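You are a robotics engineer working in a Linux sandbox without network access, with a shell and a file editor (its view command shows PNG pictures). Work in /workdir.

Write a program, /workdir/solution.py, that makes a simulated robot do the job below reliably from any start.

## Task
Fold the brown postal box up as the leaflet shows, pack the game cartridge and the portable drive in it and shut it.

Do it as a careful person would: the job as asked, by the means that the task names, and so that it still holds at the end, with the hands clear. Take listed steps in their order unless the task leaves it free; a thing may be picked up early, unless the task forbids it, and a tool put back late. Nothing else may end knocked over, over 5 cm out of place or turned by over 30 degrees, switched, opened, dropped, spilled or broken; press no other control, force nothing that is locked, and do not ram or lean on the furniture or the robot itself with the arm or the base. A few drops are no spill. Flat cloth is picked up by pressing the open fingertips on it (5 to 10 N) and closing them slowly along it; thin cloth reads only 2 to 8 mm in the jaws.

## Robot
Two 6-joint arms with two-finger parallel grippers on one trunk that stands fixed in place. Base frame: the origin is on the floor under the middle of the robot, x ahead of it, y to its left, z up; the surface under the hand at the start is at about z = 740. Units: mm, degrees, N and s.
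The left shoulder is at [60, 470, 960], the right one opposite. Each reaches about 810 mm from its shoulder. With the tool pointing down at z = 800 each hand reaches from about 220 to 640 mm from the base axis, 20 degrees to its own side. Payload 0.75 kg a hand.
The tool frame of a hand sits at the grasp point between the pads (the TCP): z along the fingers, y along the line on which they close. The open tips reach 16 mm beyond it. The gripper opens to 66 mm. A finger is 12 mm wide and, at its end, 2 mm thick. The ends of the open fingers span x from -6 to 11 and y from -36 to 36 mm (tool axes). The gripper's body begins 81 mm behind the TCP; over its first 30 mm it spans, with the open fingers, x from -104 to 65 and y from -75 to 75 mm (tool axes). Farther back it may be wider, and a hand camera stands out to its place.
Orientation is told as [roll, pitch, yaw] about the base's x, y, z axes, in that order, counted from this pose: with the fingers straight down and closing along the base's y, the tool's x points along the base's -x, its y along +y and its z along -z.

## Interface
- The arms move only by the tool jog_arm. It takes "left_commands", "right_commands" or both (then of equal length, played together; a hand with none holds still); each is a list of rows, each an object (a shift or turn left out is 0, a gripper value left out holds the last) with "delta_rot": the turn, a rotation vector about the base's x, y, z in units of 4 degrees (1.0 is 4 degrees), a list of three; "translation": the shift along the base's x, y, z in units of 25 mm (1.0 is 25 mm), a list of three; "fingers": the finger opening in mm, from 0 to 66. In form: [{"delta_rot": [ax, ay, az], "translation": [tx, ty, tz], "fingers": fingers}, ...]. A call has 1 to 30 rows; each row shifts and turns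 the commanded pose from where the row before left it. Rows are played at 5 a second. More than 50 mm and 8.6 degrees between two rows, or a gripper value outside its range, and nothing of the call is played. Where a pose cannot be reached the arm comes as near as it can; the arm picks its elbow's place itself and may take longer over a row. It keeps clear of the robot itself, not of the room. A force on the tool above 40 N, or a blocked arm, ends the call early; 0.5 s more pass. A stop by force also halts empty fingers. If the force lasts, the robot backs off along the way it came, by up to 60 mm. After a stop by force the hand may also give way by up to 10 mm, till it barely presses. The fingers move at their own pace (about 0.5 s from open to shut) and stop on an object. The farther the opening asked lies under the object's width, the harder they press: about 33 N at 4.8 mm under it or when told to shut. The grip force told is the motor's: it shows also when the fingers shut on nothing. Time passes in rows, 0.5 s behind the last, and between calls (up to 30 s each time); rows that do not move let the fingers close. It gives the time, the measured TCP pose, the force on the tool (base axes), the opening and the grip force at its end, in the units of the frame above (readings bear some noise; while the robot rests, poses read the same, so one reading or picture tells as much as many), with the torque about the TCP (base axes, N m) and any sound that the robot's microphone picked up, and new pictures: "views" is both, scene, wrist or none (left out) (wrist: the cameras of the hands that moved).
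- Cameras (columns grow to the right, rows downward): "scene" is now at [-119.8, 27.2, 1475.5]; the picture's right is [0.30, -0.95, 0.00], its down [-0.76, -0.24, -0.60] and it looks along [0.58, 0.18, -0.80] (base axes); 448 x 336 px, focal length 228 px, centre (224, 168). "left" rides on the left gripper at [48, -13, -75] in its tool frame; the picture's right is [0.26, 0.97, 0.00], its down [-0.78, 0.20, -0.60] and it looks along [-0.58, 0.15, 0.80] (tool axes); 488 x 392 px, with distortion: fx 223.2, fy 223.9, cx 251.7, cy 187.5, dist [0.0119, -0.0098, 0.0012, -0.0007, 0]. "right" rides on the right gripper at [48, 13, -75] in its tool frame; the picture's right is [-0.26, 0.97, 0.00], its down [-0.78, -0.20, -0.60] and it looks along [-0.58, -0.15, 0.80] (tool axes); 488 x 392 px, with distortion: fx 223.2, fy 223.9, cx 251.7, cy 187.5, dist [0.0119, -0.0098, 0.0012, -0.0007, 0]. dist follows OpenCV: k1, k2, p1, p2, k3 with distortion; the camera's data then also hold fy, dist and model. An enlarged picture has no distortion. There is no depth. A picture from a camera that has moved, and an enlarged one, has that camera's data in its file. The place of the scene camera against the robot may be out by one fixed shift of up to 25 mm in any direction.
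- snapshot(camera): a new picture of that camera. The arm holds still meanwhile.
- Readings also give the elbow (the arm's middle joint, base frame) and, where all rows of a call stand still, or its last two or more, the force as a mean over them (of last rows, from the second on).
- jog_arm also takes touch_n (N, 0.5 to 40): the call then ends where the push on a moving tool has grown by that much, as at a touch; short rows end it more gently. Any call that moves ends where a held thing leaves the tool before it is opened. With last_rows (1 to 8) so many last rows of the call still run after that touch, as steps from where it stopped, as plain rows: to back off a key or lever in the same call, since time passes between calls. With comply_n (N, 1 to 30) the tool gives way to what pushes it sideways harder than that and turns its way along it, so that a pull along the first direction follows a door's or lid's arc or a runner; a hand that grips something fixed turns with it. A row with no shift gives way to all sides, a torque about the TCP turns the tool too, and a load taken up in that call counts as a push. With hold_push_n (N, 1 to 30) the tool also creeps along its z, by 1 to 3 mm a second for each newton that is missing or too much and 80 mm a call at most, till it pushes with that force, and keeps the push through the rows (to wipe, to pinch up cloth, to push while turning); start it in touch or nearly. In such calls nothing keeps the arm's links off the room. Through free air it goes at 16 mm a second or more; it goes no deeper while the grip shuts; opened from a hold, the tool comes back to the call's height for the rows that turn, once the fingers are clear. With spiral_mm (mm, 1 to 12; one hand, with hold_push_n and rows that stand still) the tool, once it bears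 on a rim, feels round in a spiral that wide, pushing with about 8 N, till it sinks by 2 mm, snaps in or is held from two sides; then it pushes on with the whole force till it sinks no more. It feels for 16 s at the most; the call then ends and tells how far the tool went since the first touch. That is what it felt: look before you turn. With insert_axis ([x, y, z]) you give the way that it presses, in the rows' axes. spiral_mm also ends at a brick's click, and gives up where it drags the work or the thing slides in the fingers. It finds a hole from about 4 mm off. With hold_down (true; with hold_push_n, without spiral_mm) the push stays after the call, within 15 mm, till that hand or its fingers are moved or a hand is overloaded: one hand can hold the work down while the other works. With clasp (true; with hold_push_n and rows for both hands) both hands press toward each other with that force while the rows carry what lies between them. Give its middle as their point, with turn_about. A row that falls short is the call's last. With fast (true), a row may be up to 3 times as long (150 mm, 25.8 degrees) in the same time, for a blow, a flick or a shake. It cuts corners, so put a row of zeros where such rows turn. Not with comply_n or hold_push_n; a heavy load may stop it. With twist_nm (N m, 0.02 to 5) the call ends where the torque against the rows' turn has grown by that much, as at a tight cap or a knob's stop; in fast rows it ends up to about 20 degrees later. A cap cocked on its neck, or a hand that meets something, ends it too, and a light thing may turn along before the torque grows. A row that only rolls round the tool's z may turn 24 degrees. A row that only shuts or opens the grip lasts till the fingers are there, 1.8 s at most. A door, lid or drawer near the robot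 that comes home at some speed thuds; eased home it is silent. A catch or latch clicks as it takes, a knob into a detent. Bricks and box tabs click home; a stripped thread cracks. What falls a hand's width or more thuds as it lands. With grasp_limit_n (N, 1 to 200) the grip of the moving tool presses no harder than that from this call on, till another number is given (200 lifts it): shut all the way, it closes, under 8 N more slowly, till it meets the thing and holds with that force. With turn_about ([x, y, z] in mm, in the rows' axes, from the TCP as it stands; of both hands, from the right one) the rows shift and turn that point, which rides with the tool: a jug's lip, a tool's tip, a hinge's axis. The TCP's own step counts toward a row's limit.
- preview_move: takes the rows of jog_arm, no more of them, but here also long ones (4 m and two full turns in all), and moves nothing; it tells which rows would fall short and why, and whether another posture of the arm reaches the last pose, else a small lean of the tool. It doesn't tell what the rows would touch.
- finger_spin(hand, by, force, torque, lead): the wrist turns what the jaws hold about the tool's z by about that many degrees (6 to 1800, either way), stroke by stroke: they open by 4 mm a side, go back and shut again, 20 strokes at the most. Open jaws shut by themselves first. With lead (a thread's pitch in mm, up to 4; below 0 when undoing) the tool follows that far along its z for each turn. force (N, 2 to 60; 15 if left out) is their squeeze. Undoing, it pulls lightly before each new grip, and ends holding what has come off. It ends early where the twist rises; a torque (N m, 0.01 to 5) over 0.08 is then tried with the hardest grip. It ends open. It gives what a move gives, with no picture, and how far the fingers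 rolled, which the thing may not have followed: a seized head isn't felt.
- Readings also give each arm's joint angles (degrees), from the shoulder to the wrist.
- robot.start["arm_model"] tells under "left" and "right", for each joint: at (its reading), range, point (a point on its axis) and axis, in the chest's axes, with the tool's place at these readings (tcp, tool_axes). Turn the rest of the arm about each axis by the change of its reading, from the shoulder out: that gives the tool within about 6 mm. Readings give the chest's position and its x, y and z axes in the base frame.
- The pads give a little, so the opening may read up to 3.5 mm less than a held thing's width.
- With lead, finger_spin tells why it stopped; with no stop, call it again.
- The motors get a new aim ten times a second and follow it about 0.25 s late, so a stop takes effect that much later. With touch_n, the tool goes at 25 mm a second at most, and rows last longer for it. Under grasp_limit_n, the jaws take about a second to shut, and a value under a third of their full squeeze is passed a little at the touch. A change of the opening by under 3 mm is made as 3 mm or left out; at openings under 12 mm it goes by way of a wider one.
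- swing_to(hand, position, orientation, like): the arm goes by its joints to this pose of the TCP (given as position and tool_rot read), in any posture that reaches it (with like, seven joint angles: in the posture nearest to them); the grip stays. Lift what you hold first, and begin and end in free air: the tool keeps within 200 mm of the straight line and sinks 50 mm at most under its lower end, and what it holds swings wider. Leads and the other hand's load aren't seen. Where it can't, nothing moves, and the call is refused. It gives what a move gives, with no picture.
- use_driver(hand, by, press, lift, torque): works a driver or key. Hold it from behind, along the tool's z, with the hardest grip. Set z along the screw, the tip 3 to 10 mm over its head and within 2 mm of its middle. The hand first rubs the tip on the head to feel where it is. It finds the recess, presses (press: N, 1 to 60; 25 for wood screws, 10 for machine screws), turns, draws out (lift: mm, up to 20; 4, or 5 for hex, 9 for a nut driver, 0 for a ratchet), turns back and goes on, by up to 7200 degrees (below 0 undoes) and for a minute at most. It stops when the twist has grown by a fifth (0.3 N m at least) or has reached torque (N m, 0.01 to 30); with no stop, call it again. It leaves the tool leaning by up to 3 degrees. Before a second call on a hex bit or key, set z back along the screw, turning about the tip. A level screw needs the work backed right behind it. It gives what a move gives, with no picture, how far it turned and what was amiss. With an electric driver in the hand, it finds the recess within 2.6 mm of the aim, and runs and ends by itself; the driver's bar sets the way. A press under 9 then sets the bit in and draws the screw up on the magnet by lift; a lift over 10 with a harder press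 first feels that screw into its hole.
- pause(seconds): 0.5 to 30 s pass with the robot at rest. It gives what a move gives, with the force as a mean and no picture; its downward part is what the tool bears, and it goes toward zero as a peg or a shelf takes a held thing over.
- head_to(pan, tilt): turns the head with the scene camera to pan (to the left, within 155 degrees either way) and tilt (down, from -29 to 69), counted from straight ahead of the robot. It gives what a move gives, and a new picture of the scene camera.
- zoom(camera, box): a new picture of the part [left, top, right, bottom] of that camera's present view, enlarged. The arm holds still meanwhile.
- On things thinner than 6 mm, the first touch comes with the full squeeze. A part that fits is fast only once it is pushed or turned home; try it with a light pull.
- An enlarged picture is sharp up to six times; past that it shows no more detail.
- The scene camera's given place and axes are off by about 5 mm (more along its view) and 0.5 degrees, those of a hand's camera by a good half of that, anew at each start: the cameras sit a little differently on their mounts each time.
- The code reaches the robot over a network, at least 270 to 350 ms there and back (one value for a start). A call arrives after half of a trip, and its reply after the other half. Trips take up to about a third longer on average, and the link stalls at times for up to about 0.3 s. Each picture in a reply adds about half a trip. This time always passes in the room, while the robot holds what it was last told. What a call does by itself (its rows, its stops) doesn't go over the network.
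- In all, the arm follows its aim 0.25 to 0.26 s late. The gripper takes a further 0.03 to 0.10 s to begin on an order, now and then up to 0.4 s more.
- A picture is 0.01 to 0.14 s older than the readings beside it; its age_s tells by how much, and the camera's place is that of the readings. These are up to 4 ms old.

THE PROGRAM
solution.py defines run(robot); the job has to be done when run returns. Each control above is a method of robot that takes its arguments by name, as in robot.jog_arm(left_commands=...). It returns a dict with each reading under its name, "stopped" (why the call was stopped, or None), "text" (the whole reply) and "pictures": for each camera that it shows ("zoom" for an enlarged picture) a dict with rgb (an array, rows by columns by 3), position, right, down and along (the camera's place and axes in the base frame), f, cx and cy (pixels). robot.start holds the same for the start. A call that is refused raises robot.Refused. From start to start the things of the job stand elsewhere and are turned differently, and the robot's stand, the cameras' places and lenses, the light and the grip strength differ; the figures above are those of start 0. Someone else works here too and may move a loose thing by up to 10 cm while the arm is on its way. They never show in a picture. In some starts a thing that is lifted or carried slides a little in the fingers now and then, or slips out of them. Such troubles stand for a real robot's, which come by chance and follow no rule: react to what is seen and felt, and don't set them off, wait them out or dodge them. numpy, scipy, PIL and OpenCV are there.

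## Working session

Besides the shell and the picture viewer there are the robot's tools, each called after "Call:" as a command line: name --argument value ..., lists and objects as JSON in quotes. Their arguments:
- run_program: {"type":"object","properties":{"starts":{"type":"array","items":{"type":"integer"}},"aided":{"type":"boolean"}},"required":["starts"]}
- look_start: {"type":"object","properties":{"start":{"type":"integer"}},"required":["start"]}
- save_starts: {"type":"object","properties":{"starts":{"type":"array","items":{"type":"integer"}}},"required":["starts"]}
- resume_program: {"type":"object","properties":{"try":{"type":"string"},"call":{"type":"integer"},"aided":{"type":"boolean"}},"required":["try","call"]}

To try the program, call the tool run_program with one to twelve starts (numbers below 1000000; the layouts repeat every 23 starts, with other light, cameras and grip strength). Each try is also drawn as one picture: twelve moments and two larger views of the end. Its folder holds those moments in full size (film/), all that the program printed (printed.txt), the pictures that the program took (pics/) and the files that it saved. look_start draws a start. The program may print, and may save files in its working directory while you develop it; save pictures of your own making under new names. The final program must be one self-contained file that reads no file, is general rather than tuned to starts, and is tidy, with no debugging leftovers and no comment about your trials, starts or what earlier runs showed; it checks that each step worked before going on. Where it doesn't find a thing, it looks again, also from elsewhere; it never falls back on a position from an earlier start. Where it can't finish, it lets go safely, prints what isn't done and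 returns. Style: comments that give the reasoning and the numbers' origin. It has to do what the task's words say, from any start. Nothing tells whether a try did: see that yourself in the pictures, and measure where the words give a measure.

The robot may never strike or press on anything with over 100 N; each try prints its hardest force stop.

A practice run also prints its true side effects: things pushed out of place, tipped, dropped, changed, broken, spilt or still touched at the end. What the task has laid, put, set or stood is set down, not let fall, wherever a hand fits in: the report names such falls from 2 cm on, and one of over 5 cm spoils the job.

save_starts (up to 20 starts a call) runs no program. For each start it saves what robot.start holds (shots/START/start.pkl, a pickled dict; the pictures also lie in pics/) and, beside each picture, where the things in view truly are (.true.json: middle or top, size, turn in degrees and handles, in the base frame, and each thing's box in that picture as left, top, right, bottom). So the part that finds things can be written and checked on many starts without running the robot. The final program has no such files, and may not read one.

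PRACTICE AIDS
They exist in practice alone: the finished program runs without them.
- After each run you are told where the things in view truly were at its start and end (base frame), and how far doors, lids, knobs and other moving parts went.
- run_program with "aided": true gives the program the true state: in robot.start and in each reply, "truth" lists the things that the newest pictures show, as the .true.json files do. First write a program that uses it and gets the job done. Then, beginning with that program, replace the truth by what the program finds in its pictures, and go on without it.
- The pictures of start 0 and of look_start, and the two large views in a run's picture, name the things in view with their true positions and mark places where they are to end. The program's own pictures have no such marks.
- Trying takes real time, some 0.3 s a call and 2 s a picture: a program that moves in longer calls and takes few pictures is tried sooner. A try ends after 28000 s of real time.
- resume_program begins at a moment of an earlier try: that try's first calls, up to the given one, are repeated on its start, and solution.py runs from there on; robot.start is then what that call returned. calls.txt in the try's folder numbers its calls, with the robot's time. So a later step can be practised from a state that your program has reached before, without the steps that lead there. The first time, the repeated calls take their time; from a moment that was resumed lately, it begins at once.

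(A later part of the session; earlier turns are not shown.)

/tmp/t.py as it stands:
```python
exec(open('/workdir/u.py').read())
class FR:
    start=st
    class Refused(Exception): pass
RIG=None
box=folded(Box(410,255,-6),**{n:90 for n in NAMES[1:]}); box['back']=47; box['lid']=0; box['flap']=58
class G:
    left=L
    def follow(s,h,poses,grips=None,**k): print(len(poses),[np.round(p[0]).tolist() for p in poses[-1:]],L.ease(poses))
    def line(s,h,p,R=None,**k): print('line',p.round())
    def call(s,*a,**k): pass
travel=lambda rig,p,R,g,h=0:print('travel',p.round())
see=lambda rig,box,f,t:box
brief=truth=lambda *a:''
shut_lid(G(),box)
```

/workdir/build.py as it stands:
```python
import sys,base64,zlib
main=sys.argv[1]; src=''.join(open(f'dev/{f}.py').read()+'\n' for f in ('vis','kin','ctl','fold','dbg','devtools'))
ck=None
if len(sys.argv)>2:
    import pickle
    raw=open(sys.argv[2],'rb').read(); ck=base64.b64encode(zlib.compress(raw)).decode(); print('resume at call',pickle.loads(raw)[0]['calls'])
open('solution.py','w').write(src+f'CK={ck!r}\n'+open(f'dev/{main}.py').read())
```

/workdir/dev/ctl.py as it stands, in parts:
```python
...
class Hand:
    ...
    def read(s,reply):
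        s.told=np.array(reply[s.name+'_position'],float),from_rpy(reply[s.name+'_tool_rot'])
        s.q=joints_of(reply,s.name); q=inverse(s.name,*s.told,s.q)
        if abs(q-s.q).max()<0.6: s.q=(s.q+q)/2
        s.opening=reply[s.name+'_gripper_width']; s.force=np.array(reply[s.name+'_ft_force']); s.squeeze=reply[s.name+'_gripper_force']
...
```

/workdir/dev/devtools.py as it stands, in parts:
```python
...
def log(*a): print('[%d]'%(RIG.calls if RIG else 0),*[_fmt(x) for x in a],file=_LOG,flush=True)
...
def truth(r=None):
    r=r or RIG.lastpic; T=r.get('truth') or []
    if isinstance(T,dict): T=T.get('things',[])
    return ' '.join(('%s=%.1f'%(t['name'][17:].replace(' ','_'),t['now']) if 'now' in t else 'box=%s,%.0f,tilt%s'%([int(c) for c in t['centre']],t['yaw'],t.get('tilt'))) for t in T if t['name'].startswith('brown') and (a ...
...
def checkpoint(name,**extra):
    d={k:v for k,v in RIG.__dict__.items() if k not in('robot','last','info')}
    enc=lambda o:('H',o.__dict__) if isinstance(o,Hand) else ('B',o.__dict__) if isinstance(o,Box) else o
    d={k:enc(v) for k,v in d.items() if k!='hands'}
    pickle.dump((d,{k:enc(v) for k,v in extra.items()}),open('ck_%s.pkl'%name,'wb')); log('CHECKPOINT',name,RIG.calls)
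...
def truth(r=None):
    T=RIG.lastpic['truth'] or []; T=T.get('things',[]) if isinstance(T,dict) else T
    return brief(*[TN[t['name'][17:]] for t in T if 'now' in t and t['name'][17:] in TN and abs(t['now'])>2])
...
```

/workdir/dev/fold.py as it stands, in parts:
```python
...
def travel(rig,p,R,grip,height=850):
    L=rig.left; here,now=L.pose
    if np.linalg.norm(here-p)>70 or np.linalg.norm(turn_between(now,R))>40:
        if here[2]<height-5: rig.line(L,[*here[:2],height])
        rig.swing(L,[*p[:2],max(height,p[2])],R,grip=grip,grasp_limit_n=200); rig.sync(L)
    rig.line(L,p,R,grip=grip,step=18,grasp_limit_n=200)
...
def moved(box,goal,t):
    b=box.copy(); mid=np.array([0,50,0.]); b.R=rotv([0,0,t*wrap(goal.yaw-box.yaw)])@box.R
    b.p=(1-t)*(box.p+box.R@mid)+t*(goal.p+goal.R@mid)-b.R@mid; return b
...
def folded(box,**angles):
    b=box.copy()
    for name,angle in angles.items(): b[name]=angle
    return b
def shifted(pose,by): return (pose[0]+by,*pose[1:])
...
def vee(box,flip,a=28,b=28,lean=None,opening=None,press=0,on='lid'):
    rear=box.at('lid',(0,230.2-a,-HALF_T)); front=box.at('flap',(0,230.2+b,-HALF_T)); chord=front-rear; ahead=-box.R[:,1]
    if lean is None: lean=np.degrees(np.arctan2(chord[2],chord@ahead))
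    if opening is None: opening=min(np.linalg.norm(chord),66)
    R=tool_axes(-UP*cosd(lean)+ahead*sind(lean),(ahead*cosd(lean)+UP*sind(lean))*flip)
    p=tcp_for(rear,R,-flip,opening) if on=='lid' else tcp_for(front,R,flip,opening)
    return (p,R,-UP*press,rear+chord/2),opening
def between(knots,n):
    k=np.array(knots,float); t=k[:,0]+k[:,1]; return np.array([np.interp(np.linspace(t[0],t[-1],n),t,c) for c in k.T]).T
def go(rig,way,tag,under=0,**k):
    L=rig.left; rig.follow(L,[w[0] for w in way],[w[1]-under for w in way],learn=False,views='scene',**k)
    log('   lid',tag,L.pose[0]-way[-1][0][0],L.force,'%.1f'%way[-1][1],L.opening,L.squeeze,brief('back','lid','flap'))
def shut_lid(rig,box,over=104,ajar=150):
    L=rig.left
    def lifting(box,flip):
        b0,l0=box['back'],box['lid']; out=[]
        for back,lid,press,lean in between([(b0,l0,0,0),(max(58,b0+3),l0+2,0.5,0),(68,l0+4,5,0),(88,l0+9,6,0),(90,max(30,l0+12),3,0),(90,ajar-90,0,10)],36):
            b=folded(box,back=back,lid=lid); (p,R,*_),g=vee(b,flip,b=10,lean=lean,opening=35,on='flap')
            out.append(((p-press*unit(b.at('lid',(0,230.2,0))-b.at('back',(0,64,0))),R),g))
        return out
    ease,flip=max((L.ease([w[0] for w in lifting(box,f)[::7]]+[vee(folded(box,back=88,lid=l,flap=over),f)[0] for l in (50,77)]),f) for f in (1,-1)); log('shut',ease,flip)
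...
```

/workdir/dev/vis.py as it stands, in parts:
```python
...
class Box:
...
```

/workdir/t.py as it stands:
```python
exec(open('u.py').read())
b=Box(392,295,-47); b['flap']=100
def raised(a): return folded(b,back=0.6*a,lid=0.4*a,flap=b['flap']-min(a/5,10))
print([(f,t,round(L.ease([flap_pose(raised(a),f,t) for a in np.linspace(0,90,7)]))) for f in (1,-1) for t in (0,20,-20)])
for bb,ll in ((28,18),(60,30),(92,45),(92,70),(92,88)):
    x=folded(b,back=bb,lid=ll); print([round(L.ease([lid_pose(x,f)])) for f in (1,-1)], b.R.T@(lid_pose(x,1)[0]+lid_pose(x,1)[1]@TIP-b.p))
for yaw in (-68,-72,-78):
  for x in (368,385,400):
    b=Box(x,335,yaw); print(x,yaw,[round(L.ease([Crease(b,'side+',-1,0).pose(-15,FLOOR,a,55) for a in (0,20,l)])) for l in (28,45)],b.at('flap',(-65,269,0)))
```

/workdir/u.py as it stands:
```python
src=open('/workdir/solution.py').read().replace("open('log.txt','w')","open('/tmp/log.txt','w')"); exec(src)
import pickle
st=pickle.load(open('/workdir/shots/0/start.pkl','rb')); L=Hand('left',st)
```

```bash
cd /workdir; cat runs/077*/log.txt | grep -v TEXT | sed -n '/CHECKPOINT packed/,$p' | cut -c1-170
```

```text
[352] CHECKPOINT packed 352
[352] shut 24.63 -1
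[357] see behind 158 0.54 [414.2 252.4] -4.0 | T (414,253,741,-4,t0) flap=51.5 wing+=90.8 wing-=92.8 back=41.8 back ear+=90.1 back ear-=90.1 side+=89.5 side-=89.2 
[359]    lid crease [0.5 1.4 0.2] [ 0.6  1.8 -5.2] 35.0 35.10 0.00 (414,252,741,-4,t0) flap=61.1 lid=1.2 back=54.6 
[360]    lid crease [0.9 2.4 3.3] [-7.5  4.3  2. ] 35.0 34.90 0.20 (414,251,741,-4,t0) flap=65.7 lid=4.9 back=69.4 
[361]    lid crease [ 1.2 -0.6  2.2] [-7.7  4.8  2.5] 35.0 35.30 0.00 (414,251,741,-4,t0) flap=73.7 lid=8.6 back=84.5 
[362]    lid crease [ 1.5 -1.3  1.1] [-7.7  5.1  1.2] 35.0 35.30 0.10 (414,251,741,-4,t0) flap=71.1 lid=20.3 back=90.5 
[363]    lid crease [ 1.3 -0.3  1.5] [ 0.5 -0.3  5.8] 35.0 35.30 0.00 (414,251,741,-4,t0) flap=64.1 lid=38.6 back=90.5 
[364]    lid crease [ 1.1 -1.   1. ] [ 1.2 -1.6  4.9] 35.0 35.30 0.50 (414,251,741,-4,t0) flap=60.0 lid=57.3 back=90.5 
[365]    lid over [ 1.1  1.4 -0.5] [-0.2  0.8 -4.9] 51.7 52.20 0.70 (415,248,741,-4,t0) flap=52.1 lid=55.8 back=90.5 
[366] see ajar 74 0.76 [412.8 248.8] -4.0 | T flap=52.1 lid=55.7 top=88.7 wing-=92.7 front=89.4 back=90.5 side-=89.1 
[367]    lid land [ 0.5 -1.4  0.9] [-7.   5.8  1.1] 51.7 52.20 0.00 flap=56.0 lid=58.3 back=90.5 
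[368]    lid fold [ 0.6 -1.9  0.5] [-7.2  6.   1.9] 50.5 49.30 0.20 flap=62.1 lid=59.4 back=89.9 
[369]    lid fold [ 0.3 -3.  -0.1] [-6.6  5.6  1.9] 48.4 46.40 0.50 flap=63.9 lid=63.6 back=87.6 
[370]    lid fold [ 0.  -2.5  0. ] [-7.6  6.   0.7] 45.9 46.40 0.50 flap=64.0 lid=67.8 back=84.8 
[371]    lid fold [-0.9 -3.3 -0.5] [-7.5  6.2  2.4] 43.2 43.60 0.70 flap=65.6 lid=69.7 back=84.3 
[372]    lid fold [-1.3 -3.3 -0.5] [-7.3  6.4  1.6] 40.1 40.70 0.80 flap=65.9 lid=70.7 back=84.5 
[373]    lid fold [-1.2 -3.  -1. ] [-6.7  7.8  2.3] 36.8 34.90 0.40 flap=65.2 lid=71.5 back=84.6 
[374]    lid 157 [-0.9 -3.3 -0.7] [-7.6  8.6  2.2] 36.8 34.90 0.40 flap=65.2 lid=76.7 back=85.6 
[375]    lid 164 [-1.2 -4.7  0. ] [-7.3  7.8  3.5] 36.8 34.70 0.00 flap=62.0 lid=82.1 back=86.3 
[376]    lid in [-2.  -2.2 -6.1] [ 8.4 -9.6 -3.2] 41.4 41.90 0.10 flap=48.8 lid=85.1 back=87.3 
[377]    lid in [-2.1 -2.1 -4.5] [ 6.9 -7.4 -0.8] 43.7 44.80 0.50 flap=38.7 lid=86.0 back=88.8 
[378]    lid in [-2.4 -1.5 -0.8] [ 6.4 -6.8  1.7] 44.8 44.80 0.10 flap=30.1 lid=86.1 back=90.0 
[379]    lid in [-2.6 -1.3  1.9] [ 1.8 -3.6  7.6] 44.8 44.80 0.00 flap=6.7 lid=88.1 back=90.0 
[380]    lid down [-2.4 -1.2  1.9] [-4.4  0.3  5.2] 44.8 44.50 0.10 flap=3.8 lid=88.2 back=90.1 
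[382] RES lid (414,260,741,-4,t0) flap=22.2 lid=58.2 top=88.6 wing-=92.1 front=89.4 side+=89.5 side-=89.1 back=75.1 
[383] see shut 158 0.64 [414.2 258.2] -3.8 | T (414,260,741,-4,t0) flap=23.2 lid=58.2 top=88.6 wing-=92.1 inner=90.5 front=89.4 side+=89.5 side-=89.1 back=74.8 
[383] CHECKPOINT shut 383
[385] END (414,260,741,-4,t0) flap=24.0 lid=58.0 top=88.6 wing-=92.1 inner=90.5 front=89.4 side+=89.5 side-=89.1 back=73.3 
[387] END (414,260,741,-4,t0) flap=24.0 lid=58.0 top=88.6 wing-=92.1 inner=90.5 front=89.4 side+=89.5 side-=89.1 back=72.5 
```

```bash
cd /workdir; python3 - <<'E'
s=open('/workdir/dev/fold.py').read()
i=s.index('def shut_lid(')
s=s[:i]+'''WALL_Y=649
def lid_at(box,total,flap):
    back=np.interp(total,[150,158,166,176],[90,88,88,90]); return folded(box,back=back,lid=total-back,flap=flap)
def shut_lid(rig,box,over=112,ajar=150):
    L=rig.left
    def lifting(box,flip):
        b0,l0,f0=box['back'],box['lid'],box['flap']; met=folded(box,back=80,lid=7,flap=80); (_,R,*_),span=vee(met,flip); last=np.degrees(np.arcsin(flip*R[2,1]))
        out=[vee(folded(box,back=x,lid=y,flap=z),flip,lean=a,opening=span,on='flap') for x,y,z,a in between([(b0,l0,f0,15),(max(58,b0+3),l0+2,f0+10,35),(80,7,80,last)],18)]
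        return out+[vee(folded(box,back=x,lid=y,flap=z),flip) for x,y,z in between([(80,7,80),(85,9,100),(89,14,over)],13)[1:]]
    ease,flip=max((L.ease([w[0] for w in lifting(box,f)[::6]]+[vee(folded(box,back=88,lid=l,flap=over),f)[0] for l in (50,77)]),f) for f in (1,-1)); log('shut',ease,flip)
    behind=lambda d,z:shifted(lifting(box,flip)[0][0][:2],box.R[:,1]*d+UP*z)
    travel(rig,*behind(20,35),43,930); box=see(rig,box,{'back':5,'lid':5,'flap':5},'behind'); flap=box['flap']
    rig.line(L,*behind(10,0),step=10); way=lifting(box,flip)
    for i in (0,6,12): go(rig,way[i:i+6],'lift')
    for i in range(18,30,3): go(rig,way[i:i+3],'fold',1)
    way=[vee(folded(box,back=90,lid=l,flap=over),flip) for l in np.linspace(14,ajar-90,21)[1:]]
    for i in range(0,20,5): go(rig,way[i:i+5],'carry',1)
    box=see(rig,lid_at(box,ajar,over),{'back':3,'lid':5,'flap':5},'ajar'); checkpoint('ajar',box=box)
    if box['flap']<97:
        level=180-ajar-flap/2; span=vee(lid_at(box,ajar,flap),flip)[1]; now=180-ajar-over/2
        go(rig,[vee(lid_at(box,ajar,flap),flip,lean=a,opening=g) for a,g in zip(np.r_[np.linspace(now,20,10),20,20],np.r_[np.linspace(L.opening,span,10),span,span])],'over')
        box=see(rig,lid_at(box,ajar,flap),{'back':3,'lid':5,'flap':5},'ajar'); flap=box['flap']
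        go(rig,[vee(lid_at(box,ajar,flap),flip,lean=a) for a in np.linspace(20,level,5)[1:]]+[vee(lid_at(box,t,flap+5),flip) for t in (152,154,156,158)],'land')
        goal=Box(box.p[0],WALL_Y-66,0); start=lid_at(box,158,flap+12)
        way=[vee(moved(start,goal,t),flip) for t in np.linspace(0,1,30)]
        for i in (0,10,20): go(rig,way[i:i+10],'push')
        box=moved(start,goal,1); over=104
        for f in (80,over):
            box=see(rig,box,{'back':3,'lid':5,'flap':5},'wall')
            way=[vee(lid_at(box,157,x),flip) for x in np.linspace(box['flap'],f,8)]
            for i in (0,4): go(rig,way[i:i+4],'fold')
        box=see(rig,box,{'back':3,'lid':5,'flap':5},'wall'); ajar=157
    total=ajar
    for end in (160,165):
        go(rig,[vee(lid_at(box,t,over),flip) for t in np.linspace(total,end,int((end-total)/2)+2)[1:]],end,1); total=end
    (p,R,*_),span=vee(lid_at(box,165,over),flip); lean=180-165-over/2
    way=[vee(lid_at(box,t,90),flip,lean=np.interp(t,[165,167,174,180],[lean,lean*0.7,0,12]),opening=np.interp(t,[165,168,174],[span,span+4,span+8]),press=np.interp(t,[165,170],[1,3])) for t in np.linspace(165,180,13)[1:]]
    for i in (0,3,6,9): go(rig,way[i:i+3],'in')
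    done=lid_at(box,180,90); span+=8
    go(rig,[vee(done,flip,lean=12,opening=span,press=4)]*3,'down')
    rig.call('pause',seconds=10); p,R=vee(done,flip,lean=12,opening=span)[0][:2]
    rig.follow(L,[(p+UP*z,R) for z in (0,3,10,25,45,70,100)],learn=False,views='scene'); log('RES lid',truth())
    return see(rig,done,{'back':5,'lid':5},'shut')
'''
open('/workdir/dev/fold.py','w').write(s)
E
python3 build.py p7 runs/067_start6/ck_flaps.pkl; sed -i 's/^brief=truth/checkpoint=lambda *a,**k:0\nsee=lambda rig,box,f,t:folded(box,flap=60) if t=="ajar" else box\nbrief=truth/' /tmp/t.py; python3 /tmp/t.py; grep -n "wall\|pushed" runs/067_start{0,2,3,6,14}/log.txt | grep pushed | cut -c1-140
```

```text
resume at call 310
travel [436. 471. 935.]
line [435. 461. 900.]
6 [[430.0, 418.0, 908.0]] 49.18211380871429
6 [[426.0, 375.0, 912.0]] 53.771882186214214
6 [[421.0, 332.0, 906.0]] 51.22032404204538
3 [[420.0, 320.0, 905.0]] 50.97227066966667
3 [[419.0, 309.0, 903.0]] 46.26445267129324
3 [[418.0, 300.0, 901.0]] 43.75127563700491
3 [[417.0, 290.0, 899.0]] 42.44041830879499
5 [[414.0, 267.0, 890.0]] 42.1453761641082
5 [[412.0, 248.0, 878.0]] 43.786629432068736
5 [[411.0, 232.0, 862.0]] 43.423496386201805
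5 [[409.0, 219.0, 843.0]] 35.37541660221416
12 [[410.0, 223.0, 860.0]] 33.130824755315956
8 [[409.0, 211.0, 836.0]] 35.713854026308525
10 [[410.0, 313.0, 835.0]] 39.030060457007465
10 [[412.0, 426.0, 835.0]] 36.85033132530489
10 [[413.0, 539.0, 835.0]] 22.828022794368735
4 [[413.0, 540.0, 836.0]] 20.55596041613603
4 [[413.0, 540.0, 835.0]] 24.205153758492543
4 [[413.0, 540.0, 834.0]] 20.55596041613603
4 [[413.0, 542.0, 831.0]] 34.150430355908696
2 [[413.0, 540.0, 826.0]] 37.149604884180064
3 [[413.0, 538.0, 816.0]] 38.32931516370121
3 [[413.0, 535.0, 817.0]] 31.005450400392192
3 [[413.0, 535.0, 817.0]] 13.096412692263812
3 [[413.0, 536.0, 815.0]] -4.572698492389463
3 [[413.0, 538.0, 811.0]] -19.735259885253527
3 [[413.0, 538.0, 811.0]] -19.735259885253527
7 [[413.0, 538.0, 911.0]] -19.735259885253527
runs/067_start0/log.txt:74:[181] see pushed 64 0.26 [409.8 373.2] -0.1 | T (410,373,742,0,t0) top=19.1 front=50.4 front ear+=89.4 front ear-
runs/067_start0/log.txt:75:[183] see pushed 122 0.59 [409.8 380.8] 0.0 | T (410,380,741,0,t0) inner=4.2 top=26.5 front=69.1 side+=84.3 side-
runs/067_start2/log.txt:75:[184] see pushed 83 0.26 [412.1 371.2] 0.1 | T (412,371,742,0,t0) top=16.6 front=51.1 front ear-=81.7 front ear+=
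runs/067_start2/log.txt:76:[186] see pushed 132 0.81 [411.6 380.7] 0.0 | T (412,380,741,0,t0) inner=4.7 top=25.0 front=66.9 front ear-=84.6 
runs/067_start3/log.txt:72:[172] see pushed 73 0.31 [409.1 370.9] 0.0 | T (409,371,741,0,t0) top=17.7 front=51.6 front ear+=89.1 front ear-=
runs/067_start3/log.txt:73:[174] see pushed 132 0.80 [409.7 380.7] 0.0 | T (410,380,741,0,t0) inner=4.2 top=25.4 front=68.8 side+=83.5 side-
runs/067_start6/log.txt:72:[172] see pushed 78 0.21 [410.  372.7] -1.0 | T (410,373,741,-1,t0) top=18.1 front=52.1 front ear-=88.3 front ear
runs/067_start6/log.txt:73:[174] see pushed 141 0.60 [410.1 379.7] -0.1 | T (410,380,742,0,t0) inner=4.5 top=26.8 front=71.1 side+=89.6 side
runs/067_start14/log.txt:76:[192] see pushed 67 0.30 [410.  372.9] 0.1 | T (410,373,742,0,t0) top=16.6 front=50.8 front ear-=81.7 front ear+
runs/067_start14/log.txt:77:[194] see pushed 122 0.83 [409.8 380.5] -0.1 | T (410,380,741,0,t0) inner=4.7 top=25.0 front=68.2 front ear-=84.
```

```bash
cd /workdir; sed -i 's/\[lean,lean\*0.7,0,12\]),opening=np.interp(t,\[165,168,174\],\[span,span+4,span+8\])/[lean,lean*0.7,-4,0]),opening=np.interp(t,[165,168,174],[span,span+5,52])/; s/done=lid_at(box,180,90); span+=8/done=lid_at(box,180,90); span=52/; s/lean=12,opening=span/lean=0,opening=span/g' dev/fold.py; python3 build.py p7 runs/067_start6/ck_flaps.pkl; python3 /tmp/t.py | tail -5; sed -n '/def ease/,/def spring/p' dev/ctl.py
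```

```text
resume at call 310
3 [[413.0, 532.0, 815.0]] 21.513698496542474
3 [[413.0, 531.0, 812.0]] 13.086702006879364
3 [[413.0, 531.0, 807.0]] 9.099999999999909
3 [[413.0, 531.0, 807.0]] 9.099999999999909
7 [[413.0, 531.0, 907.0]] 9.099999999999909
    def ease(s,poses):
        qs=s.path(poses)
        if np.isnan(qs).any() or (len(qs)>1 and abs(np.diff(qs[:,[3,5]],axis=0)).max()>150): return -99
        body=np.concatenate([BODY@R.T+p for p,R,*_ in poses]); x,y,z=body.T
        room=min((z-TABLE).min(),np.maximum(x-205,z-855).min(),(615-y).min())
        return min((qs-LOWER).min(),(UPPER_END-qs).min(),qs[:,4].min()-15,qs[:,2].min()-20,room)
    def spring(s,q,force,at):
```

Call:
resume_program --try "runs/067_start6" --call 287 --aided true

```text
start 6: the program ran to its end; ended at 848 s after 99 calls; force stops 0; side effects: none; picture: runs/078_start6/film.png
truly, at the start (base frame, mm): brown postal box middle [483.0, 377.0, 741.0], turned -54.0 degrees; game cartridge middle [324.0, -25.0, 748.0], turned 44.0 degrees; brown postal box inside top [485.0, 378.0, 743.0], turned -54.0 degrees; portable drive middle [462.0, 58.0, 748.0], turned -158.0 degrees; left lock ring middle [439.0, -820.0, 774.0], turned -90.0 degrees; new stick module middle [439.0, -820.0, 775.0], turned -89.0 degrees; gamepad faceplate middle [445.0, -840.0, 776.0], turned -90.0 degrees; modular gamepad shell middle [428.0, -840.0, 761.0], turned -90.0 degrees; network plug middle [434.0, -291.0, 746.0], turned -90.0 degrees; brown postal box left front ear middle [346.0, 414.0, 741.0], turned to -0.0 degrees (shut 90.0, open 0.0); right lock ring middle [439.0, -860.0, 774.0], turned -90.0 degrees; brown postal box left side middle [419.0, 466.0, 741.0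], turned to -0.0 degrees (shut 90.0, open 0.0); right stick module middle [439.0, -860.0, 775.0], turned -91.0 degrees; brown postal box front wall middle [412.0, 325.0, 741.0], turned to -0.0 degrees (shut 90.0, open 0.0); brown postal box left back ear middle [490.0, 518.0, 741.0], turned to 0.0 degrees (shut 90.0, open 0.0); brown postal box wall top middle [389.0, 309.0, 741.0], turned to -0.0 degrees (shut 90.0, open 0.0)
truly, at the end (base frame, mm): brown postal box inside top [411.0, 240.0, 743.0], turned -4.0 degrees; brown postal box wall top middle [408.0, 177.0, 790.0], turned to 88.8 degrees (shut 90.0, open 0.0); brown postal box lid middle [412.0, 245.0, 790.0], turned to 92.6 degrees (shut 90.0, open 0.0); brown postal box lid flap middle [408.0, 185.0, 770.0], turned to 87.0 degrees (shut 90.0, open 0.0); brown postal box inner wall middle [408.0, 181.0, 766.0], turned to 90.3 degrees (shut 90.0, open 0.0); brown postal box front wall middle [407.0, 174.0, 766.0], turned to 89.4 degrees (shut 90.0, open 0.0); brown postal box right lid wing middle [493.0, 237.0, 772.0], turned to 90.1 degrees (shut 90.0, open 0.0); brown postal box left lid wing middle [330.0, 247.0, 772.0], turned to 92.0 degrees (shut 90.0, open 0.0); brown postal box right side middle [498.0, 233.0, 766.0], turned to 89.5 degrees (shut 90.0, open 0.0); brown postal box left side middle [325.0, 243.0, 766.0], turned to 89.2 degrees (shut 90.0, open 0.0); brown postal box back wall middle [415.0, 303.0, 766.0], turned to 87.4 degrees (shut 90.0, open 0.0); brown postal box left back ear middle [355.0, 303.0, 766.0], turned to 89.4 degrees (shut 90.0, open 0.0); network lead middle [312.0, -263.0, 743.0]; network plug middle [434.0, -291.0, 746.0], turned -90.0 degrees; network plug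 middle [434.0, -235.0, 746.0], turned -90.0 degrees; video plug middle [430.0, -102.0, 745.0], turned -90.0 degrees
truly, parts that move: brown postal box left front ear turns from 90 (shut) to 0 (open) degrees: -0 at the start, -0 to 89.6 on the way, 89.6 at the end; brown postal box left side turns from 90 (shut) to 0 (open) degrees: -0 at the start, -0 to 89.4 on the way, 89.2 at the end; brown postal box front wall turns from 90 (shut) to 0 (open) degrees: -0 at the start, -0 to 90.5 on the way, 89.4 at the end; brown postal box left back ear turns from 90 (shut) to 0 (open) degrees: 0 at the start, 0 to 90.1 on the way, 89.4 at the end; brown postal box wall top turns from 90 (shut) to 0 (open) degrees: -0 at the start, -0 to 90.8 on the way, 88.8 at the end; brown postal box inner wall turns from 90 (shut) to 0 (open) degrees: 89.5 at the start, 89.5 to 90.3 on the way, 90.3 at the end; brown postal box back wall turns from 90 (shut) to 0 (open) degrees: 0 at the start, -0.1 to 90.5 on the way, 87.4 at the end; brown postal box right back ear turns from 90 (shut) to 0 (open) degrees: 89.9 at the start, 89.8 to 90.1 on the way, 90.1 at the end
[382] END top=88.8 lid=92.6 flap=87.0 inner=90.3 front=89.4 wing+=90.1 wing-=92.0 side+=89.5 side-=89.2 back=87.4 back ear-=89.4 
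[384] END top=88.8 lid=92.6 flap=87.0 inner=90.3 front=89.4 wing+=90.1 wing-=92.0 side+=89.5 side-=89.2 back=87.4 back ear-=89.4
```

```bash
cd /workdir; cat runs/078*/log.txt | grep -v TEXT | sed -n '/CHECKPOINT packed/,$p' | cut -c1-170
```

```text
[352] CHECKPOINT packed 352
[352] shut 21.99 -1
[357] see behind 293 0.63 [417.4 252.7] -3.8 | T (417,253,741,-4,t0) flap=51.7 wing+=90.8 wing-=92.8 back=42.1 back ear+=90.1 back ear-=90.1 side+=89.5 side-=89.3 top=88.
[359]    lid lift [1.  1.1 0.4] [ 1.2 -1.   3.5] 44.8 43.20 0.00 (417,253,741,-4,t0) flap=53.4 lid=1.3 back=54.9 
[360]    lid lift [-0.   2.6  0.5] [1.1 1.2 4.8] 44.8 43.20 0.60 (417,253,741,-4,t0) flap=57.6 lid=3.6 back=68.6 
[361]    lid lift [0.4 0.7 1.1] [0.8 1.  4.6] 44.8 43.40 0.90 (417,253,741,-4,t0) flap=71.0 lid=6.7 back=81.3 
[362]    lid fold [0.2 0.3 2.1] [-0.8  0.4 -2.9] 41.2 40.70 0.60 (417,253,741,-4,t0) flap=81.0 lid=7.4 back=84.5 
[363]    lid fold [ 0.8 -0.4  3.3] [-0.3  1.2 -1.9] 37.8 38.00 0.90 (417,253,741,-4,t0) flap=89.0 lid=9.4 back=86.8 
[364]    lid fold [ 0.9 -1.7  4.2] [ 0.6  1.4 -0.5] 35.8 35.50 1.20 (417,253,741,-4,t0) flap=94.1 lid=10.4 back=89.5 
[365]    lid fold [ 1.1 -2.   2.9] [-5.8  2.1  3.4] 33.8 32.80 1.20 (417,253,741,-4,t0) flap=103.1 lid=13.4 back=90.5 
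[366]    lid carry [ 1.5 -2.6  2.5] [-6.7  3.9  2.5] 33.8 32.60 0.40 (417,253,741,-4,t0) flap=103.8 lid=26.0 back=90.5 
[367]    lid carry [ 1.5 -3.3  2.7] [-6.1  4.6  2.7] 33.8 32.60 0.50 (417,253,741,-4,t0) flap=102.8 lid=37.3 back=90.5 
[368]    lid carry [ 0.5 -4.1  1.5] [-6.5  5.4  2.7] 33.8 32.90 1.70 (416,254,741,-4,t0) flap=99.9 lid=50.2 back=89.5 
[369]    lid carry [ 0.2 -2.9  0.5] [-7.5  6.8  1.5] 33.8 32.90 1.90 (416,256,741,-4,t0) flap=98.6 lid=63.6 back=87.8 
[370] see ajar 123 0.98 [415.8 254.6] -3.8 | T (416,256,741,-4,t0) flap=98.5 top=88.8 lid=64.0 front=89.4 wing-=92.7 side-=89.3 back=87.8 
[370] CHECKPOINT ajar 370
[371]    lid 160 [-0.2 -1.9 -0.7] [-5.4  6.4  2.5] 33.8 32.90 2.30 (414,261,741,-4,t0) flap=94.8 lid=75.1 back=87.1 
[372]    lid 165 [-0.8 -1.5 -1.4] [-6.7  9.2  4.3] 33.8 32.60 1.30 (414,261,741,-4,t0) flap=93.1 lid=81.1 back=86.2 
[373]    lid in [ 0.2  3.5 -3.1] [ 8.2 -6.4  0.4] 40.5 40.10 0.00 (412,254,741,-3,t0) flap=92.5 lid=83.7 back=86.5 
[374]    lid in [-0.9  3.3 -4.7] [ 7.  -6.1 -1.1] 48.7 48.40 0.00 (412,242,741,-4,t0) flap=90.9 lid=87.1 back=86.8 
[375]    lid in [-1.7  2.9 -3.9] [ 7.9 -5.8 -2.9] 52.0 51.70 0.50 (411,238,741,-4,t0) flap=88.9 lid=90.4 back=87.4 
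[376]    lid in [-1.7  2.6 -0.5] [ 5.6 -4.5  3.2] 52.0 51.50 0.00 (411,238,741,-4,t0) flap=87.1 lid=92.5 back=87.4 
[377]    lid down [-0.6  1.9 -0.2] [-6.7  6.1  2.3] 52.0 51.50 0.00 (411,238,741,-4,t0) flap=87.0 lid=92.5 back=87.4 
[379] RES lid (411,238,741,-4,t0) top=88.8 lid=92.6 flap=87.0 front=89.4 side-=89.2 back=87.4 
[380] see shut 220 0.15 [415.  254.7] -3.7 | T top=88.8 lid=92.6 flap=87.0 inner=90.3 front=89.4 wing+=90.1 wing-=92.0 side+=89.5 side-=89.2 back=87.4 back ear-=89.4 
[380] CHECKPOINT shut 380
[382] END top=88.8 lid=92.6 flap=87.0 inner=90.3 front=89.4 wing+=90.1 wing-=92.0 side+=89.5 side-=89.2 back=87.4 back ear-=89.4 
[384] END top=88.8 lid=92.6 flap=87.0 inner=90.3 front=89.4 wing+=90.1 wing-=92.0 side+=89.5 side-=89.2 back=87.4 back ear-=89.4 
```

```bash
cd /workdir; cp dev/fold.py dev/fold_078.py; for s in 22; do echo == $s; grep -v "TEXT\|cal left" runs/067_start$s/log.txt | cut -c1-150 | head -30; done; echo == 0;  grep -v "TEXT\|cal left" runs/067_start0/log.txt | cut -c1-150 | head -14; for s in 12 19; do echo == $s; grep -v "TEXT\|cal left" runs/067_start$s/log.txt | cut -c1-175 | head -62 | tail -48; done
```

```text
== 22
[9] CHECKPOINT cal 9
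[9] RES first side- [(-2, 158), (-45, 14)]
[15] see above 174 0.87 [330.2 250.9] -55.9 | T (329,251,741,-56,t0) 
[18]    down A -5.4,6.7 B 54.5,3.0 ln -3.6 F 0,37 g 60.0 0.1 
[19] RES halted stopped in row 2 (left hand): the force on the tool passed its limit at 43 N (the readings are from after the stop); the commanded pos
[22] see halted 274 0.91 [329.7 250.8] -56.0 | T (329,251,741,-56,t0) 
[24] see above 187 0.98 [329.7 251.2] -56.1 | T (329,251,741,-56,t0) 
[27]    down A -5.7,7.2 B 53.8,3.3 ln -3.7 F -1,36 g 59.6 0.1 
[28] RES halted stopped in row 1 (left hand): the force on the tool passed its limit at 43 N (the readings are from after the stop); the commanded pos
[31] see halted 271 0.89 [329.4 250.9] -56.0 | T (329,251,741,-56,t0) 
[33] see above 187 0.97 [329.4 251.1] -56.0 | T (329,251,741,-56,t0) 
[36]    down A -6.1,7.5 B 52.9,3.3 ln -4.0 F -1,38 g 59.2 0.0 
[37] RES halted stopped in row 2 (left hand): the force on the tool passed its limit at 41 N (the readings are from after the stop); the commanded pos
[40] see halted 270 0.89 [329.5 251. ] -56.1 | T (329,251,741,-56,t0) 
[42] see above 182 0.99 [329.  251.1] -56.1 | T (329,251,741,-56,t0) 
[45]    down A -5.5,7.0 B 54.1,3.4 ln -3.5 F 2,38 g 59.7 0.1 
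[46] RES halted stopped in row 1 (left hand): the force on the tool passed its limit at 42 N (the readings are from after the stop); the commanded pos
[49] see halted 271 0.89 [329.3 251. ] -56.0 | T (329,251,741,-56,t0) 
[51] see above 179 0.97 [329.  250.9] -56.0 | T (329,251,741,-56,t0) 
[54] RES halted stopped in row 5 (left hand): the force on the tool passed its limit at 46 N (the readings are from after the stop); the commanded pos
[57] see halted 274 0.90 [329.5 251. ] -56.1 | T (329,251,741,-56,t0) 
[59] see above 183 0.97 [329.2 251.4] -56.2 | T (329,251,741,-56,t0) 
[62] RES halted stopped in row 5 (left hand): the force on the tool passed its limit at 40 N (the readings are from after the stop); the commanded pos
[65] see halted 273 0.89 [329.1 251.3] -56.1 | T (329,251,741,-56,t0) 
[67] see above 187 0.97 [329.4 250.9] -56.0 | T (329,251,741,-56,t0) 
[70] RES halted stopped in row 5 (left hand): the force on the tool passed its limit at 46 N (the readings are from after the stop); the commanded pos
[73] see halted 270 0.90 [329.2 251. ] -56.0 | T (329,251,741,-56,t0) 
[73] HALT not raised
== 0
[9] CHECKPOINT cal 9
[9] RES first side- [(-1, 178), (-65, 2)]
[14] see above 197 1.00 [407.9 292.4] -28.8 | T (408,292,741,-29,t0) 
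[17]    down A -7.5,4.4 B 52.2,0.3 ln -3.9 F -1,27 g 59.8 0.0 
[18]    close A -1.3,2.9 B 52.1,0.3 ln -2.8 F 14,32 g 53.4 6.9 
[19] RES halted stopped in row 10 (left hand): the force on the tool passed its limit at 40 N (the readings are from after the stop); the commanded po
[22] see halted 147 0.99 [411.9 290.6] -28.7 | T (412,290,741,-28,t0) side-=16.2 
[22] side- over flip -1 tilt 22 ease 12.36
[26] see again 160 0.99 [411.8 289.7] -28.5 | T (412,290,741,-28,t0) side-=16.2 
[29]    press A -17.0,4.7 B 48.6,4.2 ln -0.4 F 2,13 g 65.6 0.1 
[31]    lean 29 51.5 A -17.5,4.6 B 18.8,40.3 ln 44.5 F 14,24 g 50.9 6.9 
[34] see folded 203 0.95 [413.9 289.8] -28.7 | T (414,289,742,-29,t0) side-=39.6 
[34] side- over flip 1 tilt 12 ease 10.41
[39] see again 208 0.99 [413.8 289.1] -28.8 | T (414,289,742,-29,t0) side-=39.6 
== 12
[33]    press A -24.2,3.4 B 41.7,3.6 ln 0.1 F 0,13 g 65.9 0.0 
[35]    lean 58 39.1 A -23.8,4.0 B 1.0,26.2 ln 41.9 F 9,21 g 33.3 0.1 
[36]    shut 25.5 A -23.9,4.0 B -7.5,18.7 ln 41.9 F 10,23 g 22.1 0.0 
[37]    shut 6.0 A -21.3,4.5 B -13.3,11.9 ln 42.5 F 13,29 g 10.9 12.2 
[40] see folded 96 0.98 [425.7 337. ] -86.3 | T (425,337,741,-86,t0) side-=86.6 back ear-=-11.0 front ear-=-10.9 
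[40] drag side- 1 1 15
[42] see wall 114 0.93 [425.1 336.5] -86.3 | T (425,337,741,-86,t0) side-=86.6 back ear-=-11.0 front ear-=-10.9 
[48] see dragged 136 0.84 [357.4 371. ] -107.2 | T (357,371,742,-107,t0) side-=86.7 back ear-=-11.0 front ear-=-10.9 
[53] see above 245 0.97 [355.9 371.9] -107.4 | T (357,371,742,-107,t0) side-=86.7 back ear-=-11.0 front ear-=-10.9 
[56]    down A -5.1,3.9 B 53.8,0.4 ln -3.4 F -2,23 g 59.0 0.1 
[57]    close A -0.3,3.3 B 53.0,0.5 ln -3.0 F 3,14 g 53.4 4.0 
[58]    lift A -2.1,4.2 B -2.1,4.2 ln 40.0 F 2,4 g 0.0 1.2 
[60] see prised 255 0.96 [361.1 376.1] -109.6 | T (362,376,742,-110,t0) side-=86.1 back ear-=-11.0 front ear-=-10.9 
[60] RES side+ S 14 tilt 0 LOST 45 53.4>0.0/1.2 rest 0.1
[62] see above 246 0.97 [362.4 376.7] -109.8 | T (362,376,742,-110,t0) side-=86.1 back ear-=-11.0 front ear-=-10.9 
[65]    down A -5.6,4.0 B 53.7,0.3 ln -3.6 F -4,27 g 59.4 0.2 
[66]    close A -0.0,3.1 B 53.2,0.1 ln -3.2 F 5,16 g 53.3 3.9 
[67]    lift A -2.2,4.2 B -2.2,4.2 ln 40.0 F 1,6 g 0.0 16.7 
[69] see prised 258 0.96 [369.9 379.4] -112.3 | T (371,379,741,-112,t0) side-=85.9 back ear-=-11.0 front ear-=-10.9 
[69] RES side+ S 17 tilt 0 LOST 45 53.3>0.0/16.7 rest 0.2
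[71] see above 244 0.96 [371.2 379.9] -112.4 | T (371,379,741,-112,t0) side-=85.9 back ear-=-11.0 front ear-=-10.9 
[74]    down A -5.1,4.1 B 54.2,0.4 ln -3.5 F -2,28 g 59.4 0.1 
[75]    close A 0.1,3.6 B 53.8,0.6 ln -3.1 F 5,18 g 53.8 4.6 
[76]    lift A -2.1,4.6 B 31.7,34.5 ln 41.3 F 13,32 g 45.3 10.4 
[79] see prised 236 0.98 [372.7 384.5] -112.7 | T (374,386,742,-113,t0) side+=21.0 side-=85.5 back ear-=-11.0 front ear-=-10.9 
[79] RES side+ S 12 tilt 0 HELD 45 53.8>45.3/10.4 rest 21.0
[79] side+ over flip -1 tilt 0 ease 15.75
[82]    press A -17.4,3.8 B 48.5,4.0 ln 0.2 F -0,18 g 65.9 0.4 
[84]    lean 35 49.0 A -17.3,4.8 B 17.4,36.8 ln 42.6 F 8,24 g 47.2 5.4 
[87] see folded 226 0.96 [373.5 386.2] -112.8 | T (374,387,741,-113,t0) side+=41.3 side-=85.4 back ear-=-11.0 front ear-=-11.0 
[87] side+ over flip -1 tilt 0 ease 15.58
[90]    press A -25.1,3.7 B 40.8,4.2 ln 0.4 F -1,15 g 65.9 0.0 
[92]    lean 58 39.7 A -24.1,4.6 B 1.1,27.6 ln 42.3 F 9,20 g 34.1 0.0 
[93]    shut 26.1 A -25.2,4.5 B -8.3,20.1 ln 42.6 F 10,20 g 23.0 0.0 
[94]    shut 6.0 A -24.3,5.7 B -15.8,13.7 ln 43.0 F 9,26 g 11.7 11.5 
[97] see folded 229 0.00 [358. 356.] -109.0 | T (358,356,854,-109,t64) side+=86.8 back ear+=-11.5 front ear+=-11.4 side-=85.4 back ear-=-11.0 front ear-=-11.0 
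[97] drag side- 1 1 15
[102] see wall 223 0.06 [400.9 497.8] -105.0 | T (401,498,867,-105,t61) side+=87.5 back ear+=-11.5 front ear+=-11.4 side-=85.4 back ear-=-11.0 front ear-=-11.0 
[108] see dragged 218 0.11 [288.3 394.8] -30.8 | T (288,395,867,-31,t63) side+=86.6 back ear+=-9.4 front ear+=-9.4 back=5.8 top=-13.7 side-=87.4 inner=-6.7 back ear-=-11.9 fro
[108] drag side+ 1 1 15
[113] see wall 232 0.12 [411.3 319.7] 148.3 | T (411,320,870,148,t61) side+=86.6 back ear+=-9.4 front ear+=-9.4 back=5.7 top=-10.9 side-=87.4 inner=-5.4 back ear-=-11.9 front 
[120] see dragged 206 0.00 [546. 244.] 160.0 | T (546,244,858,160,t61) side+=86.8 back ear+=-9.4 front ear+=-6.9 back=5.9 top=-18.8 side-=87.4 inner=-5.5 back ear-=-11.8 front
[120] drag side+ -1 1 15
[122] see wall 212 0.00 [512. 258.] 167.0 | T (512,258,863,167,t61) side+=86.8 back ear+=-9.4 front ear+=-6.9 back=5.9 top=-18.8 side-=87.3 inner=-5.5 back ear-=-11.8 front ea
[129] see dragged 213 0.00 [440.  301.1] -22.0 | T (440,301,860,-22,t63) side+=86.7 back ear+=-9.6 front ear+=-6.9 back=6.2 top=-18.7 side-=87.3 inner=-5.5 back ear-=-11.8 fro
[129] CHECKPOINT sides 129
[134] see ear 240 0.01 [359.4 221.1] 154.0 | T (359,221,884,154,t64) side+=86.8 back ear+=-9.6 front ear+=-7.0 back=6.2 top=-18.7 side-=87.3 inner=-5.5 back ear-=-11.8 front e
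[138] HALT left hand out of reach, approached as far as the arm can: row 16 (row 16: joint 6 at its end (1 is at the shoulder); short by 5.0 mm and 4.0 degrees)
== 19
[34]    press A -22.7,3.7 B 43.2,3.8 ln 0.1 F -2,10 g 65.9 0.1 
[36]    lean 56 39.8 A -22.1,4.6 B 3.8,28.2 ln 42.2 F 11,18 g 35.1 0.1 
[37]    shut 26.8 A -22.5,4.6 B -3.8,21.7 ln 42.2 F 11,23 g 25.4 0.1 
[38]    shut 6.0 A -21.0,5.4 B -13.6,12.2 ln 42.6 F 11,25 g 10.1 10.5 
[41] see folded 99 0.97 [391.1 269.7] -102.8 | T (391,269,741,-103,t0) side-=85.2 back ear-=-4.1 front ear-=-4.3 
[46] see above 251 0.96 [391.3 269.1] -103.0 | T (391,269,741,-103,t0) side-=85.2 back ear-=-4.1 front ear-=-4.3 
[49]    down A -5.5,4.1 B 53.2,0.6 ln -3.4 F -2,22 g 58.8 0.0 
[50]    close A -0.6,3.2 B 48.7,0.4 ln -3.2 F 6,14 g 49.4 4.1 
[51]    lift A -6.8,4.9 B 1.4,11.7 ln 39.7 F 7,17 g 10.7 0.0 
[53] see prised 254 0.96 [391.8 275.1] -103.8 | T (391,276,742,-104,t0) side-=84.5 back ear-=-4.1 front ear-=-4.3 
[53] RES side+ S 14 tilt 0 LOST 45 49.4>10.7/0.0 rest 1.9
[55] see above 246 0.97 [392.  275.9] -103.6 | T (391,276,742,-104,t0) side-=84.5 back ear-=-4.1 front ear-=-4.3 
[58]    down A -6.3,3.5 B 53.0,0.3 ln -3.1 F -1,21 g 59.4 0.1 
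[59]    close A -3.8,3.2 B 49.7,0.2 ln -3.2 F 8,12 g 53.5 12.5 
[60]    lift A -5.6,3.6 B -5.6,3.6 ln 39.2 F 3,12 g 0.0 25.9 
[62] see prised 253 0.18 [393.6 287.8] -104.1 | T (395,288,743,-104,t1) side-=84.1 back ear-=-4.1 front ear-=-4.4 
[62] RES side+ S 17 tilt 0 LOST 45 53.5>0.0/25.9 rest 2.0
[64] see above 247 0.96 [395.5 287.5] -104.0 | T (395,288,742,-104,t0) side-=83.9 back ear-=-4.1 front ear-=-4.4 
[67]    down A -5.8,3.7 B 52.9,0.1 ln -3.5 F -4,22 g 58.8 0.1 
[68]    close A -1.3,3.2 B 48.8,0.4 ln -3.3 F 6,15 g 50.2 10.7 
[69]    lift A -6.0,4.8 B 27.7,33.7 ln 40.2 F 11,31 g 44.7 10.1 
[72] see prised 248 0.96 [403.  292.4] -108.8 | T (403,293,741,-109,t0) side+=20.7 side-=83.8 back ear-=-4.1 front ear-=-4.4 
[72] RES side+ S 12 tilt 0 HELD 45 50.2>44.7/10.1 rest 20.7
[72] side+ over flip -1 tilt 0 ease 24.08
[75]    press A -17.1,3.4 B 48.8,4.1 ln 0.6 F -2,15 g 65.9 0.1 
[77]    lean 34 49.1 A -16.5,5.1 B 17.8,36.2 ln 42.1 F 8,19 g 46.4 4.4 
[80] see folded 234 0.96 [409.4 302.2] -110.7 | T (410,303,741,-111,t0) side+=32.0 side-=83.7 back ear-=-4.1 front ear-=-4.4 
[80] side+ over flip -1 tilt 0 ease 24.85
[83]    press A -21.6,3.5 B 44.3,3.6 ln 0.1 F -1,15 g 65.9 0.3 
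[85]    lean 54 40.4 A -20.8,4.6 B 5.3,27.7 ln 41.5 F 8,20 g 34.9 0.0 
[86]    shut 26.6 A -21.9,4.9 B -2.8,22.2 ln 42.0 F 8,20 g 25.8 0.1 
[87]    slipped on 5
[88]    shut 6.0 A -22.4,4.7 B -18.2,8.5 ln 41.9 F 7,18 g 5.7 0.1 
[91] see folded 147 0.99 [421.4 318.6] -112.1 | T (422,319,741,-112,t0) side+=75.2 side-=83.6 back ear-=-4.1 front ear-=-4.4 
[91] side+ over flip -1 tilt 0 ease 26.17
[94]    press A -30.5,4.0 B 35.4,4.0 ln 0.0 F -1,9 g 65.9 0.0 
[96]    lean 72 32.0 A -32.9,5.2 B -12.7,23.5 ln 42.1 F 6,18 g 27.3 0.0 
[97]    shut 21.2 A -33.0,4.9 B -18.8,17.8 ln 42.0 F 7,20 g 19.3 0.0 
[98]    shut 6.0 A -29.4,7.8 B -22.2,14.5 ln 42.6 F 7,23 g 9.9 9.4 
[101] see folded 273 0.89 [424.8 324. ] -112.9 | T (425,324,741,-113,t0) side+=88.7 back ear+=-13.6 front ear+=-13.3 side-=83.5 back ear-=-4.2 front ear-=-4.4 
[101] drag side- 1 1 15
[106] see wall 165 0.72 [425.6 325. ] -112.9 | T (425,324,741,-113,t0) side-=83.5 back ear-=-4.2 front ear-=-4.4 side+=88.7 back ear+=-13.6 front ear+=-13.3 
[112] see dragged 136 0.81 [417.1 317.5] -29.2 | T (418,317,742,-29,t0) side-=85.2 back ear-=-4.2 front ear-=-4.4 side+=88.5 back ear+=-13.6 front ear+=-13.3 
[112] CHECKPOINT sides 112
[117] see ear 173 0.85 [418.8 315.7] -28.7 | T (418,317,742,-29,t0) front ear-=-4.4 side-=85.2 back ear-=-4.2 front ear+=-13.3 side+=88.5 back ear+=-13.6 
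[125] see eared 151 0.94 [418.4 324.3] -23.9 | T (418,325,742,-24,t0) front ear-=86.3 side-=82.0 back ear-=-4.2 front ear+=-13.3 side+=88.4 back ear+=-13.5 
[129] see ear 110 0.90 [417.5 324.8] -23.9 | T (418,325,742,-24,t0) back ear-=-4.2 side-=82.0 front ear-=86.3 back ear+=-13.5 side+=88.4 
[137] see eared 273 0.87 [415.3 320.7] -27.1 | T (415,321,741,-27,t0) back ear-=88.5 side-=78.8 front ear-=86.1 back ear+=-13.5 side+=88.4 
```

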